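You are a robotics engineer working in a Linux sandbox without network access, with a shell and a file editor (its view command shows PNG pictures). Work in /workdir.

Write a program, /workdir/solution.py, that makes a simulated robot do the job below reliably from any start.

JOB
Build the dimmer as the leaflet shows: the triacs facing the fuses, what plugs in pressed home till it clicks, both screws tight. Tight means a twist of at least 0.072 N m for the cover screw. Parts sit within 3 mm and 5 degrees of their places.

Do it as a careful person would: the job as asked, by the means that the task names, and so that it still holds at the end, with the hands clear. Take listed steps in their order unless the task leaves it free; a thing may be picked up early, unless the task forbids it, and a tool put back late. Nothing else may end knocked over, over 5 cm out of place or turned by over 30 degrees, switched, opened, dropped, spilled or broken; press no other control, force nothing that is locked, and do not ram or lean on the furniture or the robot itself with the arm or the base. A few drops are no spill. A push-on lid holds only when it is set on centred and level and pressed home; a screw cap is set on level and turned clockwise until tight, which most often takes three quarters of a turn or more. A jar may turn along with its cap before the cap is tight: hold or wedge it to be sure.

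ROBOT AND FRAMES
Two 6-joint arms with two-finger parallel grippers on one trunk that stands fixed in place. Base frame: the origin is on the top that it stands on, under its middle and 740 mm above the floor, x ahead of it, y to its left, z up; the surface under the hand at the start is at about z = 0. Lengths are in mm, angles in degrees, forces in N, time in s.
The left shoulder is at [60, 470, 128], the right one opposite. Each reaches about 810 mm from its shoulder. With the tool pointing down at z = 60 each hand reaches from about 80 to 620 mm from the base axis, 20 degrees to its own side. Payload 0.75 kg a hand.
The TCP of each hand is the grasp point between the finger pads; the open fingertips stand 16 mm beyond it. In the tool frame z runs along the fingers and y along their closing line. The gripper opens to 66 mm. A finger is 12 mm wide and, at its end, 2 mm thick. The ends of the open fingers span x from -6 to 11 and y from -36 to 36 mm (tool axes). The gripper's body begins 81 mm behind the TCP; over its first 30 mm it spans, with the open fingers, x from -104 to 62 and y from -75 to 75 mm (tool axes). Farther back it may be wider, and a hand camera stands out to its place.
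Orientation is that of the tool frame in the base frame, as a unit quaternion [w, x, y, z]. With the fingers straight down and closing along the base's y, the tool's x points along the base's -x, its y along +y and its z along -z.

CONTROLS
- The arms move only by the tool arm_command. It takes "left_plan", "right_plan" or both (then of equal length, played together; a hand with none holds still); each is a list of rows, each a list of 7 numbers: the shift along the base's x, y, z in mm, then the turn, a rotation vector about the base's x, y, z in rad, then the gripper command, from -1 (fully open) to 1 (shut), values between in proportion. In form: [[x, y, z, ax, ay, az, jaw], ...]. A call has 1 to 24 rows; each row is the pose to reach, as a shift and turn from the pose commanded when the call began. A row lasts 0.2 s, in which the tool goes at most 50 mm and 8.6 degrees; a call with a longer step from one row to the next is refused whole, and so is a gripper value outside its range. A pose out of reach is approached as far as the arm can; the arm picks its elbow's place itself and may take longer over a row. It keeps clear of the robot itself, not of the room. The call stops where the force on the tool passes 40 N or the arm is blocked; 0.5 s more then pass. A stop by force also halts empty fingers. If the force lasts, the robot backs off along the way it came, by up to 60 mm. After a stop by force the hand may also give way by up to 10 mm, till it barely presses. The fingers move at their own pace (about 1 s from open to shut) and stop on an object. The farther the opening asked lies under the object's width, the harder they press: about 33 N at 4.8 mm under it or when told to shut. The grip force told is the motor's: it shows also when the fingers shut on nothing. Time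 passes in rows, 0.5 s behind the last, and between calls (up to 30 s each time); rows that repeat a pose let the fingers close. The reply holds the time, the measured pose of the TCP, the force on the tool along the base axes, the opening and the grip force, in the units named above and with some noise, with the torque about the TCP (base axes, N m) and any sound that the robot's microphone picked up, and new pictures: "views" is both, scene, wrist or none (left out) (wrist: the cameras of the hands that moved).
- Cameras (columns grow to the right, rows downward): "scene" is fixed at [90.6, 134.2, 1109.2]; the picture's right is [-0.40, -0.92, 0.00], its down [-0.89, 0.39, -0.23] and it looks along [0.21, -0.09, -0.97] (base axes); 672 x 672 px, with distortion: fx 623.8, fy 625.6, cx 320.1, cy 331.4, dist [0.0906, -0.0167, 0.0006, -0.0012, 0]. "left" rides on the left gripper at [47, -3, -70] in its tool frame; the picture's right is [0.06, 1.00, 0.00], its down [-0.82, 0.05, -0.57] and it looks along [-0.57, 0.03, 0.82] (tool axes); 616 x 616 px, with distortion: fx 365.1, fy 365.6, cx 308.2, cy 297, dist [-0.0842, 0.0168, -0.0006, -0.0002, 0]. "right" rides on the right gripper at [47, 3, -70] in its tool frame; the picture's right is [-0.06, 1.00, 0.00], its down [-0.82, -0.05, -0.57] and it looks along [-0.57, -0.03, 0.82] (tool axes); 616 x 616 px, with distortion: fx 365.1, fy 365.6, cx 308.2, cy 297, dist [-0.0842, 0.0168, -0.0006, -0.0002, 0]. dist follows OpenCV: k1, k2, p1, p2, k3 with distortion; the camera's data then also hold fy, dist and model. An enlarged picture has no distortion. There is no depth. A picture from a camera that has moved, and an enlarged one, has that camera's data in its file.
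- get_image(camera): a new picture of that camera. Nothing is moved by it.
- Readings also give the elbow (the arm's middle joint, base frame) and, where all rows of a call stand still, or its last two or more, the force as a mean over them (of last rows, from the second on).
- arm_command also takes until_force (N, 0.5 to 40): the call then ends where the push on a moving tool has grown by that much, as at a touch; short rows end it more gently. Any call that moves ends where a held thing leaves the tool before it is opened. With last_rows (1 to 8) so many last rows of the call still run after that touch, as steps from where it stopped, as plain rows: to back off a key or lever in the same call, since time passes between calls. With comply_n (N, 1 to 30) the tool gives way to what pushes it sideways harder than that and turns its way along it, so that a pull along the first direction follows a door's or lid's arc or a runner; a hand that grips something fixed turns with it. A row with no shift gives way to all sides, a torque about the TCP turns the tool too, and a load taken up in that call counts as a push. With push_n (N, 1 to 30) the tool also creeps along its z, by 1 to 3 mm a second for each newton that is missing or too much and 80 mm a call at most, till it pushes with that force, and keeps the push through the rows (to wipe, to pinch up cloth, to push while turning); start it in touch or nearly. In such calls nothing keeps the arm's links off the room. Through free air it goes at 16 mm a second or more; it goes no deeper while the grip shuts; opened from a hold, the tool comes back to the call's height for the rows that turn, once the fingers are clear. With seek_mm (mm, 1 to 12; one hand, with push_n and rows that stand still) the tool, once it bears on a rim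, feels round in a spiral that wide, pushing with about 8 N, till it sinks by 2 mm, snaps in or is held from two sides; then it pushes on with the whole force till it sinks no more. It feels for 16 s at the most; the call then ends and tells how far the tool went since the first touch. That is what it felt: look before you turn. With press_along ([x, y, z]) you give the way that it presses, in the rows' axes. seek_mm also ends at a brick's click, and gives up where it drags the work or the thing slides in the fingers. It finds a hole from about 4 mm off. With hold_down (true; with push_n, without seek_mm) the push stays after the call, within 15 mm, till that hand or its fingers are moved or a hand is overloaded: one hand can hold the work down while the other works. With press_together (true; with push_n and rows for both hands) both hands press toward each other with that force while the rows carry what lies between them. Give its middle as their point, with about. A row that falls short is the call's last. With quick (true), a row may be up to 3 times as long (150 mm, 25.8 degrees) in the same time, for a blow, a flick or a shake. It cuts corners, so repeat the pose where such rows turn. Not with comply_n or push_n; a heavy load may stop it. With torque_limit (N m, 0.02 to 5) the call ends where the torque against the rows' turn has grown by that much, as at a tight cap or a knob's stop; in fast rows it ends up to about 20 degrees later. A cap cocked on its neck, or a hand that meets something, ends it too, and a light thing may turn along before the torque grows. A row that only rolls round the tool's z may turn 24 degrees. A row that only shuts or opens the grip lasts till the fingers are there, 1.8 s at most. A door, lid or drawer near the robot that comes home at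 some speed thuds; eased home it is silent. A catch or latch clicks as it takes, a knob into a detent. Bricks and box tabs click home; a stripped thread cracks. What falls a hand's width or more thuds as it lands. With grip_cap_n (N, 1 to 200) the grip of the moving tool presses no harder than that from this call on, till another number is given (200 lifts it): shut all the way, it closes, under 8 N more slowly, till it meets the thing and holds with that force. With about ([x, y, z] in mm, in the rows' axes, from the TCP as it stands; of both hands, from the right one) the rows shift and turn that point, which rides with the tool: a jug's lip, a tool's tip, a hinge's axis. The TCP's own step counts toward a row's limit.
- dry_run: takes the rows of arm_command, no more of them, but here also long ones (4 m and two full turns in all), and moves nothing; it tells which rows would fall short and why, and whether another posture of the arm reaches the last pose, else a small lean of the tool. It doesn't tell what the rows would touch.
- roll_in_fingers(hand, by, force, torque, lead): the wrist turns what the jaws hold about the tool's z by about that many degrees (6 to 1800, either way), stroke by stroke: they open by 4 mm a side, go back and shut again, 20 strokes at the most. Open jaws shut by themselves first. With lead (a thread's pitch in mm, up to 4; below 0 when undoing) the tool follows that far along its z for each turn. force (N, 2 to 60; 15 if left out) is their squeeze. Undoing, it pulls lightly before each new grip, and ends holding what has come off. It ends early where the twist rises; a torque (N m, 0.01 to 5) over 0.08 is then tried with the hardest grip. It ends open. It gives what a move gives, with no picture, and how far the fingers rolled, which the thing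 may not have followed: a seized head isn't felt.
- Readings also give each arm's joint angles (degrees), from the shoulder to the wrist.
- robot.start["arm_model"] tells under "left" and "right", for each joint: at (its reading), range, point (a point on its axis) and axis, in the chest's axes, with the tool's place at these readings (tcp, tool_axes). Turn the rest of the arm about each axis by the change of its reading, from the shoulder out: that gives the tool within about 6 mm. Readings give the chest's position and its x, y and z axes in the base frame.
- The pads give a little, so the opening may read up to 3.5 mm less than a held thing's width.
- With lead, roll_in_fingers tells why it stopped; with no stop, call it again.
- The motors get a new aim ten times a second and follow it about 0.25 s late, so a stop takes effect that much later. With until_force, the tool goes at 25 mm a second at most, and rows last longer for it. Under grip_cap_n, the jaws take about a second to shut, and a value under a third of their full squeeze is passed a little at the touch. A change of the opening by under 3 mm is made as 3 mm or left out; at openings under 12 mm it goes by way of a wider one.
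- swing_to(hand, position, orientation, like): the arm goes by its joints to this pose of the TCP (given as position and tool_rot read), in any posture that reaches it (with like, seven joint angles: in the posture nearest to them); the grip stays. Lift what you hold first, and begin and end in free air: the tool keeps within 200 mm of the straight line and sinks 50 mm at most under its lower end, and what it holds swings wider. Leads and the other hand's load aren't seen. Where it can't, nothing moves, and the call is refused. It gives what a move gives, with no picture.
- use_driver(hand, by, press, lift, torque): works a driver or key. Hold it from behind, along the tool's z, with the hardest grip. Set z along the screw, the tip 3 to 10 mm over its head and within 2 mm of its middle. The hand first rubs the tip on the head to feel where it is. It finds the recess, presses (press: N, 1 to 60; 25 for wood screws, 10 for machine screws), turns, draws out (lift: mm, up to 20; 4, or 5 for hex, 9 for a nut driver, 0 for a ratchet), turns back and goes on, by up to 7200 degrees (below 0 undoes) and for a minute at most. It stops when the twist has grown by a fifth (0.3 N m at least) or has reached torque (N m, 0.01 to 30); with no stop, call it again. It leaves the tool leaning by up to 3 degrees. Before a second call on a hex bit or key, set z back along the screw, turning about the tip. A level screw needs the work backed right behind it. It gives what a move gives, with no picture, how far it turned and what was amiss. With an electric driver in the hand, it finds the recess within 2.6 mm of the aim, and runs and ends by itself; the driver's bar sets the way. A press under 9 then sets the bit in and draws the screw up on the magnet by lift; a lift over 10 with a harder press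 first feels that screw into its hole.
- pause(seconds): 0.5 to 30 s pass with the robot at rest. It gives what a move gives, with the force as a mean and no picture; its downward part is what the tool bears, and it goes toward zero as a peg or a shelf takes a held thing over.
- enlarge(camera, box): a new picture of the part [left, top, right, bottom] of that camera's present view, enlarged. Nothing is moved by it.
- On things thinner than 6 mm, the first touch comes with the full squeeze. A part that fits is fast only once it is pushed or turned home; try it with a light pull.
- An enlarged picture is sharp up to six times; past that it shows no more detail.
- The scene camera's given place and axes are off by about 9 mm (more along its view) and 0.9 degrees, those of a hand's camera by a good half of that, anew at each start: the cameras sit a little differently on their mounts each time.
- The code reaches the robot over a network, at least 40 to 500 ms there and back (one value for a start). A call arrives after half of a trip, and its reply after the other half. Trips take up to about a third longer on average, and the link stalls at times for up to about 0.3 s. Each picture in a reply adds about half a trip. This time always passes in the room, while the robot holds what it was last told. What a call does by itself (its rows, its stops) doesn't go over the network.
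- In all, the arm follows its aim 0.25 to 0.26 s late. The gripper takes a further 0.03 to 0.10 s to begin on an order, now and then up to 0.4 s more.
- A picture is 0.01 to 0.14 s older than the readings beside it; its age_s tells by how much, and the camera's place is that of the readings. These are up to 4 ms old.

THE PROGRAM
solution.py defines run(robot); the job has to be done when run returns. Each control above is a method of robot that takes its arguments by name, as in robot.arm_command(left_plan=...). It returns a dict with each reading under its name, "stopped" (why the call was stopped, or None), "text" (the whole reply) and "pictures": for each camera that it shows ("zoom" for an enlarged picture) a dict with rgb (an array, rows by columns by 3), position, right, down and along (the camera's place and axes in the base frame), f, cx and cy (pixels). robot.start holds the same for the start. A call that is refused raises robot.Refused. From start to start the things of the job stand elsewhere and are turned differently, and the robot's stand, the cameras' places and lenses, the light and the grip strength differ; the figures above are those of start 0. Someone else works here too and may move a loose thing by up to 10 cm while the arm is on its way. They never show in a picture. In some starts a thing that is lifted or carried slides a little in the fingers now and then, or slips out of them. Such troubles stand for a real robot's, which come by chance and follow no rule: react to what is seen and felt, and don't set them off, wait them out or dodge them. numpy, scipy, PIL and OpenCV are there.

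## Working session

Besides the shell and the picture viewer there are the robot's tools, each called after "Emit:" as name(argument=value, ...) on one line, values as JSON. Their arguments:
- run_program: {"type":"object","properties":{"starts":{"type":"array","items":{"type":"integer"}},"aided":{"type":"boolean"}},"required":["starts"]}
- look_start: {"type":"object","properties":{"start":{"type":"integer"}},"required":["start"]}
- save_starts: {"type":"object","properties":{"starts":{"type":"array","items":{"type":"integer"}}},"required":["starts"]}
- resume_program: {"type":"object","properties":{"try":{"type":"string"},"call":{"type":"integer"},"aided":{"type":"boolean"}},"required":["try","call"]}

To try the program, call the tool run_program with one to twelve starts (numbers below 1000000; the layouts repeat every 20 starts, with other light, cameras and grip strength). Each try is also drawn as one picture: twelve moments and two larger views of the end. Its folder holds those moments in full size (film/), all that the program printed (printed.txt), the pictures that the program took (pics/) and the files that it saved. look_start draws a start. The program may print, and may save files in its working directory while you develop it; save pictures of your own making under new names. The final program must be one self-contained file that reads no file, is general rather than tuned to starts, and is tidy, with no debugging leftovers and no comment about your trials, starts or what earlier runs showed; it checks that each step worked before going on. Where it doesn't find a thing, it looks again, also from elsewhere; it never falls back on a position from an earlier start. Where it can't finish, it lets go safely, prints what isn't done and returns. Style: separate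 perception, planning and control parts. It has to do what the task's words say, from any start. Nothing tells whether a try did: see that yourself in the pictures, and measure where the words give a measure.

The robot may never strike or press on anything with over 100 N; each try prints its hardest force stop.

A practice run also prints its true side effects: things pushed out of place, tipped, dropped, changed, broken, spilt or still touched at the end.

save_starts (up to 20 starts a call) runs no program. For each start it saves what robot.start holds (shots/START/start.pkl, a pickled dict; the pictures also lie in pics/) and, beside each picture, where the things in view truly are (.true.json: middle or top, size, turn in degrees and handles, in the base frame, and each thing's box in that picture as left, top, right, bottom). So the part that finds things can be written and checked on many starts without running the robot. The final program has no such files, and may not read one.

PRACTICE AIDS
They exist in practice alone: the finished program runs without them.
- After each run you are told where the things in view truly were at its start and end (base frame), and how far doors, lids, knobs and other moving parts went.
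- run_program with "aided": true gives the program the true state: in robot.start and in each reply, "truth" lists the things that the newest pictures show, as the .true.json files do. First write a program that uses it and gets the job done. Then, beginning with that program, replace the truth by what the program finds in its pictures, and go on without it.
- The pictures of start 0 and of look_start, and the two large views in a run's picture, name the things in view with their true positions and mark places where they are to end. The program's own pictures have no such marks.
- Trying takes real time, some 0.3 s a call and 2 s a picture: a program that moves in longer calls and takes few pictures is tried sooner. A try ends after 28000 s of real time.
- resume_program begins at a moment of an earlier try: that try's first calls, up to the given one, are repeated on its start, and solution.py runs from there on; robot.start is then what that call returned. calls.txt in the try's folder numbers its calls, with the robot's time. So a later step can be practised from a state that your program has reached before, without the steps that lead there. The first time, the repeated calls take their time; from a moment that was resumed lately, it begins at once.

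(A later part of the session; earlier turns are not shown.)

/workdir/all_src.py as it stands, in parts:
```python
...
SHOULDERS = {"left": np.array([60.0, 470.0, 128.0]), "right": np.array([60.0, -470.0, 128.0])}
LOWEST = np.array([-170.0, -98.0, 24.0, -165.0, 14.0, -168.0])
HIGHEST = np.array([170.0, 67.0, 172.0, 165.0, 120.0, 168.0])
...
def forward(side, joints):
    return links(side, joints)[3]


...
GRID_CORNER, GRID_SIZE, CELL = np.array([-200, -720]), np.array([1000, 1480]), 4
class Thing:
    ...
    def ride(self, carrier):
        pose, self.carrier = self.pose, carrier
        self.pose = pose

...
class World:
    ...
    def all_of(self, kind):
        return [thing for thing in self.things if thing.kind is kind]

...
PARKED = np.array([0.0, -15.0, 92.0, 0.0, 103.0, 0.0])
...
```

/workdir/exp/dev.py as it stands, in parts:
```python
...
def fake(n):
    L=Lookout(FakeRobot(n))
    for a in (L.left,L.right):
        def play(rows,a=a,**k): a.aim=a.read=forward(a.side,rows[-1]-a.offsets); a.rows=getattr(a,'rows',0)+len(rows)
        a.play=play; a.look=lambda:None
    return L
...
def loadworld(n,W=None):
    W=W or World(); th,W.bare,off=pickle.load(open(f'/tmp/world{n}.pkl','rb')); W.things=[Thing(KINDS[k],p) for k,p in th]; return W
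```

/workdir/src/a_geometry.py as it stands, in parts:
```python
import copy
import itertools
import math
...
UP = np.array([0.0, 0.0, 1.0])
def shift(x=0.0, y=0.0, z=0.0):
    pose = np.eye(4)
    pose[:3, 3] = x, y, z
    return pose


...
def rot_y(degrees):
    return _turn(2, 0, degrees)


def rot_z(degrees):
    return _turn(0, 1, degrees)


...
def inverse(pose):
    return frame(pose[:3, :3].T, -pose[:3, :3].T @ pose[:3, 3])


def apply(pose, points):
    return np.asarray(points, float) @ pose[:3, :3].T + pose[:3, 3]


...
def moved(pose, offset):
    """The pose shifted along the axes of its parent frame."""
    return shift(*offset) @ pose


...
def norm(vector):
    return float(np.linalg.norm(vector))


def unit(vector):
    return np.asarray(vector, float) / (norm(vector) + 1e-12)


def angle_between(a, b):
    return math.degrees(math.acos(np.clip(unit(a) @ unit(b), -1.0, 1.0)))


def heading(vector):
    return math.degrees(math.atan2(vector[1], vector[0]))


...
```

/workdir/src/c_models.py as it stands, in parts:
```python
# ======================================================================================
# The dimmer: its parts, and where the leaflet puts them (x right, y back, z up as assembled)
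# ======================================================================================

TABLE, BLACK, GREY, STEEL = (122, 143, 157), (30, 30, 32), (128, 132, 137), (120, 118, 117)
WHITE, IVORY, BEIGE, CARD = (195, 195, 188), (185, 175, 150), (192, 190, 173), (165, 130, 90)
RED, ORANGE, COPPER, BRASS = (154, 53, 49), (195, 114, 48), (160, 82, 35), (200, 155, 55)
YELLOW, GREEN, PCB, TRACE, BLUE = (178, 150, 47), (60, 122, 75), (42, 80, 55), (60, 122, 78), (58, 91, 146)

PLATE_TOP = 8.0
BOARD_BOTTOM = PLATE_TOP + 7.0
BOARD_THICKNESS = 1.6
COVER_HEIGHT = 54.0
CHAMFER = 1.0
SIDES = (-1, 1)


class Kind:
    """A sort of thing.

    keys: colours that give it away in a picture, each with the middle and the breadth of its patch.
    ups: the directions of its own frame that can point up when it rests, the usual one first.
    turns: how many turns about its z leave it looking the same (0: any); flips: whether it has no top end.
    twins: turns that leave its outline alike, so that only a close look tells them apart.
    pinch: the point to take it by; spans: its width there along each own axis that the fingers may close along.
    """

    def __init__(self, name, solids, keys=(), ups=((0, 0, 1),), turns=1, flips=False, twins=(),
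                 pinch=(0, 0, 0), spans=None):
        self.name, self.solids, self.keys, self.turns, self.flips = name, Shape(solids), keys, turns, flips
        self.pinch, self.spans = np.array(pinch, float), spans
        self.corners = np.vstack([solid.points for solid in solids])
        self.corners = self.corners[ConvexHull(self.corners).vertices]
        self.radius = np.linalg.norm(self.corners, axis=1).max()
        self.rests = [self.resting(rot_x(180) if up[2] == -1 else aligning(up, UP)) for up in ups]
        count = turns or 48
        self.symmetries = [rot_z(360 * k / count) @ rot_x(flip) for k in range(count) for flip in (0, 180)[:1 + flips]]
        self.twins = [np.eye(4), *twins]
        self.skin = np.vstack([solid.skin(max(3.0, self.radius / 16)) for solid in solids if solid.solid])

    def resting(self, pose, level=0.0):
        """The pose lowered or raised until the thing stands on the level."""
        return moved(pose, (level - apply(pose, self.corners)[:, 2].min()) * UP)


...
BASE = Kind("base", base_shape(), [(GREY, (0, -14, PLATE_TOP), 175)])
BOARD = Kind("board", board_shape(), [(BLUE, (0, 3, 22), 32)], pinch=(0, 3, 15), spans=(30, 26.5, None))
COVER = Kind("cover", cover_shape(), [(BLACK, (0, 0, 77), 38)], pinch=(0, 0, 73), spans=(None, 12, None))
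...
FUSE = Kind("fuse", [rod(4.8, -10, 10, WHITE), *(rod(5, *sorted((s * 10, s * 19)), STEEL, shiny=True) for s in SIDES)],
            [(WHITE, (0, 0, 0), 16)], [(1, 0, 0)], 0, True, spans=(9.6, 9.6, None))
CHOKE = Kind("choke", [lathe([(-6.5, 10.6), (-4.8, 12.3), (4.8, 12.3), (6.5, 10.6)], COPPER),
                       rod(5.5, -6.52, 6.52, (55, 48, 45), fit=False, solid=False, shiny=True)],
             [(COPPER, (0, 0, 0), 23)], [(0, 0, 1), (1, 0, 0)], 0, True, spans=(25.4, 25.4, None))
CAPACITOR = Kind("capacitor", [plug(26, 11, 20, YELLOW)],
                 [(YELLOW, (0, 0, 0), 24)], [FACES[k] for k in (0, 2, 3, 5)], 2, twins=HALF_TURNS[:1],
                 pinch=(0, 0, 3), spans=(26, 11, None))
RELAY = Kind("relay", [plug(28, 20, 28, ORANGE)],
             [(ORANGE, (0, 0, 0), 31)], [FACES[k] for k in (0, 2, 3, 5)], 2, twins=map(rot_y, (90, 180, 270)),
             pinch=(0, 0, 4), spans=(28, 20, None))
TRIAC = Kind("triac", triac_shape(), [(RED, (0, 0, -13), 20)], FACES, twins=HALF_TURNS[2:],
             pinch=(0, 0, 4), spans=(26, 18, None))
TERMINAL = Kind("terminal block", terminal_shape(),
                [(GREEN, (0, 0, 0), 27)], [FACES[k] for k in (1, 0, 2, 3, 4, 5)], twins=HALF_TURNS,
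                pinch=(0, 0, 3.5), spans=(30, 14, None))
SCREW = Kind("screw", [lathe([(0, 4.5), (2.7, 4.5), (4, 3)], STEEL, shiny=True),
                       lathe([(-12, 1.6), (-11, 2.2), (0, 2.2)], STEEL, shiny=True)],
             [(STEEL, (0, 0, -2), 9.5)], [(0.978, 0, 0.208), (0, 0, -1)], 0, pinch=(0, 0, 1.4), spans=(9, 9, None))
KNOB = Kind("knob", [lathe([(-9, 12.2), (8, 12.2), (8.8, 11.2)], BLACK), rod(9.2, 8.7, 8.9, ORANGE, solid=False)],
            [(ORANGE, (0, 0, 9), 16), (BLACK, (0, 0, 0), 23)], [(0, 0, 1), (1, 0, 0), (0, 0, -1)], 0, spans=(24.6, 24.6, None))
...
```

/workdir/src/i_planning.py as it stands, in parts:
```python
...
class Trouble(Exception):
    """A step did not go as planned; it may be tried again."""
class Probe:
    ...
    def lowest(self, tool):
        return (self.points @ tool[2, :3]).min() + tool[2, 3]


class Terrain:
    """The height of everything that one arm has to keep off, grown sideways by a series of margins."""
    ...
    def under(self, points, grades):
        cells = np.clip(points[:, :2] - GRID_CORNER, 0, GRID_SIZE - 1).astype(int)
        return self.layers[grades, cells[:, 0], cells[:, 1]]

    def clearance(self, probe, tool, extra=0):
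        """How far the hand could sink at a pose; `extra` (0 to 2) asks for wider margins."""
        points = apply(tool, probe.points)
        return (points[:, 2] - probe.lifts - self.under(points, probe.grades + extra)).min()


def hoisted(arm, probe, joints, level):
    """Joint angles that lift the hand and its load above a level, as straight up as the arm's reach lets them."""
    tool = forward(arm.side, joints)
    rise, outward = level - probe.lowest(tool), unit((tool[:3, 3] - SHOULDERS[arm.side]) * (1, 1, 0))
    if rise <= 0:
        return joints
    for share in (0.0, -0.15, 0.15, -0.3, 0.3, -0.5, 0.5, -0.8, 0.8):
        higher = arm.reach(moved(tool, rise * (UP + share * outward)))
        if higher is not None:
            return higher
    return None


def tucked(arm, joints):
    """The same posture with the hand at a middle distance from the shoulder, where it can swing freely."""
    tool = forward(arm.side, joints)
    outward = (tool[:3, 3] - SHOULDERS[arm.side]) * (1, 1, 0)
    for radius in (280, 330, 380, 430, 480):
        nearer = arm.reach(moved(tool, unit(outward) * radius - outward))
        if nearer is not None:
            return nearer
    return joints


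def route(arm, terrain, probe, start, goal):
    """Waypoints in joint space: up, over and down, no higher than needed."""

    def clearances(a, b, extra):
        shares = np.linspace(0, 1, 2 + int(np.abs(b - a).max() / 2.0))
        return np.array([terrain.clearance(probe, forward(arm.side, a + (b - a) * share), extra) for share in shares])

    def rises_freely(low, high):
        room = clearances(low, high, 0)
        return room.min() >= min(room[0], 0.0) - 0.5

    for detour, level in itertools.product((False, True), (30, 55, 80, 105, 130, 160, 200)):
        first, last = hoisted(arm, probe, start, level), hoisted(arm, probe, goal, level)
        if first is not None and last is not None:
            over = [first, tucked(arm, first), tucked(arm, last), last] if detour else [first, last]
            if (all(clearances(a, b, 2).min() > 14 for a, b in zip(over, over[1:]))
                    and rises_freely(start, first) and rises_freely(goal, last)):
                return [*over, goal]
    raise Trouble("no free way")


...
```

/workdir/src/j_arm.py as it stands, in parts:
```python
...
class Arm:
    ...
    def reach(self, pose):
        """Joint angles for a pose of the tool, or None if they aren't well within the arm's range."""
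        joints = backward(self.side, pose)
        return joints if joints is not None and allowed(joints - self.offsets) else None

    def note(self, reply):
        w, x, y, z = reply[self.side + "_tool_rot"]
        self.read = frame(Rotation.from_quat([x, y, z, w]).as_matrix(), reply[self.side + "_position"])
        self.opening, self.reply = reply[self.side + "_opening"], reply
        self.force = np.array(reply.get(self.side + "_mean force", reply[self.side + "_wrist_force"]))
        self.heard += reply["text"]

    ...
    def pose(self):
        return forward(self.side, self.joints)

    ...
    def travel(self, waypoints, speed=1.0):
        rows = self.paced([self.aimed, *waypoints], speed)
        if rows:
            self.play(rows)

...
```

```bash
cd /workdir && cat >> src/c_models.py <<'E'

class Seat:
    """Where a kind of thing belongs on its carrier.

    entry: how far above that it first meets its guides; steepest: how far the hand may lean to fit it;
    clicks: whether it has to be pressed home.
    """

    def __init__(self, kind, carrier, pose, entry, steepest, clicks=False):
        self.kind, self.carrier, self.pose = kind, carrier, pose
        self.entry, self.steepest, self.clicks = entry, steepest, clicks
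        self.thing = None


def leaflet():
    """The seats in the leaflet's order."""
    top = BOARD_THICKNESS
    return [Seat(BOARD, BASE, shift(z=BOARD_BOTTOM), 43, 36),
            *(Seat(FUSE, BOARD, shift(s * 47, -20, top + 7) @ rot_y(90), 11.5, 21, True) for s in SIDES),
            *(Seat(CHOKE, BOARD, shift(s * 47, 12, top + 6.5), 16, 31) for s in SIDES),
            *(Seat(CAPACITOR, BOARD, shift(0, y, top + 10), 4, 16, True) for y in (-28, -50)),
            Seat(RELAY, BOARD, shift(0, 46, top + 14), 5, 16, True),
            *(Seat(TRIAC, BOARD, shift(s * 47, 46, top + 17), 5.3, 16, True) for s in SIDES),
            *(Seat(TERMINAL, BASE, shift(s * 47, -86.9, PLATE_TOP + 10.5), 6, 16, True) for s in SIDES),
            Seat(COVER, BASE, shift(z=PLATE_TOP), 69, 21),
            *(Seat(SCREW, COVER, shift(s * 80, 0, COVER_HEIGHT), 12, 46) for s in SIDES),
            *(Seat(KNOB, COVER, shift(s * 47, -50, COVER_HEIGHT + 10), 14, 16, True) for s in SIDES)]


E
python3 - <<'E'
s=open('/workdir/src/i_planning.py').read()
a=s.index('def hoisted'); b=s.index('def tucked')
s=s[:a]+'''def raised(arm, tool, rise):
    """Joint angles that lift the tool from a pose, as straight up as the arm's reach lets them."""
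    outward = unit((tool[:3, 3] - SHOULDERS[arm.side]) * (1, 1, 0))
    for share in (0.0, -0.15, 0.15, -0.3, 0.3, -0.5, 0.5, -0.8, 0.8):
        higher = arm.reach(moved(tool, rise * (UP + share * outward)))
        if higher is not None:
            return higher
    return None


'''+s[b:]
s=s.replace('''    def rises_freely(''','''    def hoisted(joints, level):
        tool = forward(arm.side, joints)
        return joints if probe.lowest(tool) > level else raised(arm, tool, level - probe.lowest(tool))

    def rises_freely(''').replace('hoisted(arm, probe, start, level), hoisted(arm, probe, goal, level)','hoisted(start, level), hoisted(goal, level)')
s+='''# ======================================================================================
# Planning, part 2: grasps, and the moves that bring a thing to its seat
# ======================================================================================

PINCH = np.array([3.6, 0.0, 11.0])
TIP_CORNERS = np.array([[-1.4, 0.0, 16.0], [8.6, 0.0, 16.0]])
LEANS = (0, -10, 10, -20, 20, -30, 30, -35, 35, -40, 40, -45, 45, -50, 50, -55)

Move = collections.namedtuple("Move", "cost arm hold opening target final")


def lean_of(tool):
    return angle_between(tool[:3, 2], -UP)


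def grasps(kind, pose, steepest):
    """Tool poses that pinch a resting thing across a level span, each with that span and a cost."""
    if kind.turns:
        closings = [(s * pose[:3, k], kind.spans[k], 8 * k) for k in (0, 1) for s in SIDES
                    if kind.spans[k] and abs(pose[2, k]) < 0.2]
    elif abs(pose[2, 2]) > 0.9:
        closings = [(rot_z(angle)[:3, 0], kind.spans[0], 0) for angle in range(0, 360, 15)]
    else:
        closings = [(s * np.cross(pose[:3, 2], UP), kind.spans[0], 0) for s in SIDES]
    floor = apply(pose, kind.corners)[:, 2].min()
    for (closing, span, cost), lean in itertools.product(closings, LEANS):
        if abs(lean) <= steepest:
            turn = rot_z(heading(closing) - 90) @ rot_y(180 - lean)
            tool = moved(turn, apply(pose, kind.pinch) - apply(turn, PINCH))
            yield moved(tool, max(0.0, floor + 1.2 - apply(tool, TIP_CORNERS)[:, 2].min()) * UP), span, cost


class Planner:
    """Chooses the next move for one thing: onto its seat if it can be, else to a better rest on the table."""

    def __init__(self, world, arms, thing):
        self.arms, self.thing, self.kind = arms, thing, thing.kind
        self.terrain = functools.cache(lambda arm, *left_out: Terrain(world, arm, *left_out))
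        self.probe, self.known = functools.cache(Probe), {}

    def strain(self, arm, tool, opening, *left_out):
        """What it costs to have the open hand at a pose: nothing with room all round, infinite if it can't be."""
        key = (arm, opening, left_out, (tool.round(2) + 0.0).tobytes())
        if key not in self.known:
            self.known[key] = math.inf
            joints, terrain, probe = arm.reach(tool), self.terrain(arm, *left_out), self.probe(opening)
            if (joints is not None and terrain.clearance(probe, tool) > 0 and arm.reach(moved(tool, 28 * UP)) is not None
                    and arm.permitted(joints, probe)):
                cramped = sum(terrain.clearance(probe, tool, extra) < 0 for extra in (1, 2))
                margins = np.minimum(joints - arm.offsets - LOWEST, HIGHEST - joints + arm.offsets)
                self.known[key] = 7 * cramped + np.maximum((5, 5, 14, 10, 14, 8) - margins, 0).sum()
        return self.known[key]

    def holds(self, arm, pose, steepest, *left_out):
        """The ways to pick the thing up at a pose: cost, the thing's pose in the hand, and the opening before."""
        if self.thing.carrier is arm and not left_out:
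            return [(0.0, self.thing.local, arm.opening + 14)]
        found = []
        for tool, span, cost in grasps(self.kind, pose, steepest):
            strain, opening = min((self.strain(arm, tool, span + spare, *left_out) + toll, span + spare)
                                  for spare, toll in ((14, 0), (7, 9)))
            if strain < math.inf:
                found.append((strain + cost + 0.12 * lean_of(tool), inverse(tool) @ pose, opening))
        return found

    def pairings(self, arm, holds, target, steepest, final):
        """The moves that carry the thing to a target pose, or to one that looks the same."""
        targets = target @ np.array(self.kind.symmetries)
        for cost, hold, opening in holds:
            tools = targets @ inverse(hold)
            upright = (np.abs(tools[:, 2, 1]) < 0.07) & (-tools[:, 2, 2] > math.cos(math.radians(steepest)))
            for alike, tool in zip(targets[upright], tools[upright]):
                strain = self.strain(arm, tool, self.kind.span(hold) + 6, self.thing)
                if strain < math.inf:
                    yield Move(cost + strain + (0.3 if final else 0.1) * lean_of(tool), arm, hold, opening, alike, final)

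    def onto_seat(self, pose, seat, goal, *left_out):
        arm, steepest = self.arms[0], 55 if self.kind is SCREW else seat.steepest
        holds = self.holds(arm, pose, steepest, *left_out)
        return min(self.pairings(arm, holds, goal, seat.steepest, True), key=lambda move: move.cost, default=None)

    def spots(self, arm):
        """Free places on the table within an arm's reach, the best for the left arm first."""
        heights = self.terrain(arm, self.thing).layers[0]
        room = cv2.distanceTransform(np.uint8(heights < 0.5), cv2.DIST_L2, 3)[::20, ::20].ravel()
        places = np.indices(heights[::20, ::20].shape).reshape(2, -1).T * 20 + GRID_CORNER
        own, left = (np.linalg.norm(places - SHOULDERS[side][:2], axis=1) for side in (arm.side, "left"))
        near = np.linalg.norm(places - self.thing.pose[:2, 3], axis=1)
        costs = 0.3 * np.maximum(75 - room, 0) + 0.08 * np.maximum(np.abs(left - 370) - 70, 0) + 0.02 * near
        usable = (room > min(self.kind.radius + 8, 66)) & (own < 650) & (near > 15)
        return sorted(zip(costs[usable], map(tuple, places[usable])))

    def promising(self, pose, seat, goal):
        """Whether the left arm could go on from a rest: onto the seat, or by tipping the thing a quarter turn."""
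        if self.onto_seat(pose, seat, goal, self.thing):
            return True
        return tilt(self.kind, pose, goal) > 85 and any(
            inverse(hold)[2, 2] < -0.6 or (pose[2, 2] < -0.9 and abs(inverse(hold)[2, 2]) < 0.8)
            for _, hold, _ in self.holds(self.arms[0], pose, 55, self.thing))

    def onto_table(self, arm, rests, seat, goal):
        """The cheapest of the first few moves that leave the thing at a promising rest."""
        holds, found = self.holds(arm, self.thing.pose, 55), []
        terrain, tried = self.terrain(arm, self.thing), 0
        for cost, spot in self.spots(arm) if holds else ():
            for rest, yaw in itertools.product(rests, range(0, 360, 20)):
                target = shift(*spot) @ rot_z(yaw) @ rest
                if terrain.under(apply(target, self.kind.skin), 3).max() < 0.5:
                    tried += 1
                    move = min(self.pairings(arm, holds, target, 55, False), key=lambda move: move.cost, default=None)
                    if move and self.promising(target, seat, goal):
                        found.append(move._replace(cost=move.cost + cost))
            if len(found) > 12 or tried > 1500:
                break
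        return min(found, key=lambda move: move.cost, default=None)

    def next_move(self, seat, goal):
        move, now = self.onto_seat(self.thing.pose, seat, goal), tilt(self.kind, self.thing.pose, goal)
        tilts = {rest.tobytes(): round(tilt(self.kind, rest, goal) / 45) for rest in self.kind.rests}
        for level, arm in itertools.product(sorted(set(tilts.values())), self.arms):
            if move is None and now / 45 - 2.5 < level < now / 45 + 0.5:
                move = self.onto_table(arm, [rest for rest in self.kind.rests if tilts[rest.tobytes()] == level], seat, goal)
        if move is None:
            raise Trouble(f"no way to take the {self.kind.name}")
        return move


def tilt(kind, pose, goal):
    """By how many degrees a thing has to be tipped to stand as it does at its goal."""
    return min(angle_between(pose[2, :3], (goal @ alike)[2, :3]) for alike in kind.symmetries)


'''
open('/workdir/src/i_planning.py','w').write(s)
s=open('/workdir/src/a_geometry.py').read()
s=s.replace('import copy\n','import collections\nimport copy\nimport functools\n')
open('/workdir/src/a_geometry.py','w').write(s)
s=open('/workdir/src/c_models.py').read()
s=s.replace('''    def resting(''','''    def span(self, hold):
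        """Its width between the fingers, given its pose in the hand."""
        return self.spans[int(abs(hold[1, 1]) > abs(hold[1, 0]))]

    def resting(''')
s=s.replace('spans=(25.4, 25.4, None)','spans=(25.4, 25.4)')
import re
s=re.sub(r'spans=\(([^,]+), ([^,)]+), None\)',r'spans=(\1, \2)',s)
open('/workdir/src/c_models.py','w').write(s)
s=open('/workdir/src/j_arm.py').read()
s=s.replace('''    def note(self''','''    def permitted(self, joints, probe):
        """Whether the robot, going by its readings, will let the hand come so near the arm's own foot."""
        points = apply(forward(self.side, joints - self.offsets), probe.points) - SHOULDERS[self.side] * (1, 1, 0)
        return bool((np.hypot(points[:, 0], points[:, 1]) > np.where(points[:, 2] < 80, 118, 80)).all())

    def note(self''')
open('/workdir/src/j_arm.py','w').write(s)
E
cat > exp/t_plan.py <<'E'
from dev import *
import time
for n in map(int,sys.argv[1:]):
    L=fake(n); W=loadworld(n,L.world); L.right.travel([PARKED]); L.left.travel([PARKED+(10,0,0,0,0,0)]); print('== layout',n)
    for seat in leaflet():
        carrier=W.all_of(seat.carrier)[0]; goal=carrier.pose@seat.pose
        loose=[t for t in W.all_of(seat.kind) if t.carrier is None]
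        if not loose: print('missing',seat.kind.name); continue
        th=loose[0]; out=[]; p0=th.pose[:2,3].round()
        for k in range(4):
            t=time.time()
            try: m=Planner(W,(L.left,L.right),th).next_move(seat,goal)
            except Trouble as e: out.append('FAIL %.0fs'%(time.time()-t)); break
            a,b=th.pose@inverse(m.hold),m.target@inverse(m.hold)
            out.append('%s c%.0f lean %.0f>%.0f %s %.1fs'%(m.arm.side[0],m.cost,lean_of(a),lean_of(b),'seat' if m.final else m.target[:2,3].round(),time.time()-t))
            th.pose=m.target
            if m.final: break
        th.pose=goal; th.ride(carrier); print('%-9s'%seat.kind.name[:9],p0,' | '.join(out))
E
./py exp/t_plan.py 0 1
```

```text
== layout 0
board     [434. -18.] l c8 lean 20>20 seat 0.3s
fuse      [346. 455.] FAIL 19s
fuse      [303. 450.] FAIL 23s
choke     [214. 262.] l c7 lean 0>0 seat 0.5s
choke     [202. 327.] l c7 lean 0>0 seat 0.5s
capacitor [193. 117.] l c10 lean 45>45 [180. 140.] 0.3s | l c11 lean 10>10 seat 0.2s
capacitor [487. 321.] l c12 lean 20>20 [180. 140.] 1.2s | l c11 lean 35>55 [160. 140.] 0.4s | l c14 lean 0>0 seat 0.2s
relay     [124. 325.] FAIL 0s
triac     [210. 503.] l c12 lean 20>20 [180. 140.] 1.0s | l c11 lean 35>55 [160. 140.] 0.4s | l c0 lean 0>0 seat 0.2s
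triac     [321. 379.] l c24 lean 45>45 [180. 140.] 0.4s | l c0 lean 0>0 seat 0.2s
terminal  [116.  59.] l c24 lean 35>55 [120.  80.] 0.4s | l c0 lean 0>0 seat 0.2s
terminal  [140. 227.] l c11 lean 45>45 [140. 180.] 0.6s | l c0 lean 0>0 seat 0.2s
cover     [455. 461.] l c8 lean 0>0 seat 0.2s
screw     [388. 339.] FAIL 56s
screw     [473. 271.] FAIL 47s
knob      [271. -37.] l c0 lean 0>0 seat 0.3s
knob      [288.  55.] l c0 lean 0>0 seat 0.4s
== layout 1
board     [493. -39.] l c40 lean 45>45 [120. 100.] 0.7s | l c0 lean 0>0 seat 0.2s
fuse      [196. 503.] FAIL 0s
fuse      [240. 505.] FAIL 17s
choke     [200. 321.] l c7 lean 0>0 seat 0.5s
choke     [362. 442.] l c11 lean 10>10 seat 0.4s
capacitor [ 67. -78.] l c3 lean 0>0 [140.  40.] 1.0s | l c10 lean 35>55 [140.  60.] 0.5s | l c11 lean 10>10 seat 0.2s
capacitor [290. -79.] l c6 lean 10>10 [140.  40.] 1.4s | l c12 lean 35>55 [140.  60.] 0.3s | l c14 lean 0>0 seat 0.2s
relay     [171. 554.] FAIL 0s
triac     [191. 263.] l c13 lean 40>50 [100. 160.] 0.3s | l c0 lean 0>0 seat 0.2s
triac     [195. 415.] FAIL 0s
terminal  [271.  22.] r c12 lean 35>55 [140.  40.] 1.2s | l c0 lean 0>0 seat 0.2s
terminal  [224.  98.] l c10 lean 40>50 [200.  80.] 0.3s | l c0 lean 0>0 seat 0.2s
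cover     [471. 454.] l c8 lean 0>0 seat 0.2s
screw     [ 263. -152.] FAIL 60s
screw     [381.  68.] FAIL 74s
knob      [371. -11.] l c0 lean 0>0 seat 0.5s
knob      [190. 194.] l c0 lean 0>0 seat 0.5s
```

```bash
cd /workdir && wc -l src/*.py exp/*.py && cat build py
```

```text
   119 src/a_geometry.py
   129 src/b_solids.py
   195 src/c_models.py
    51 src/d_kinematics.py
   217 src/e_fitting.py
   205 src/f_finding.py
    54 src/g_calibration.py
    84 src/h_world.py
   254 src/i_planning.py
   165 src/j_arm.py
    79 src/k_looking.py
   109 exp/bundle.py
    48 exp/dev.py
    10 exp/e1.py
    16 exp/e10.py
    26 exp/e11.py
    48 exp/e12.py
     9 exp/e13.py
    13 exp/e2.py
    30 exp/e3.py
    30 exp/e4.py
    13 exp/e5.py
    14 exp/e6.py
    22 exp/e7.py
    14 exp/e8.py
     9 exp/e9.py
    20 exp/harness.py
    83 exp/lib0.py
    31 exp/plan.py
    11 exp/t_base.py
    24 exp/t_cal.py
    29 exp/t_cal2.py
    37 exp/t_cal3.py
    12 exp/t_cal4.py
    27 exp/t_cal5.py
    19 exp/t_cov.py
    26 exp/t_cov2.py
    17 exp/t_detect.py
    35 exp/t_model.py
    18 exp/t_plan.py
    17 exp/t_stock.py
    12 exp/t_twin.py
  2381 total
#!/bin/bash
# ./build [experiment files...]  -> solution.py
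cd /workdir; cat src/[a-z]_*.py "$@" > solution.py; python3 -m pyflakes solution.py 2>/dev/null; python3 -c "import ast;ast.parse(open('/workdir/solution.py').read())"
#!/bin/bash
cd /workdir; PYTHONPATH=$PYTHONPATH:/workdir/exp exec python3 "$@"
```

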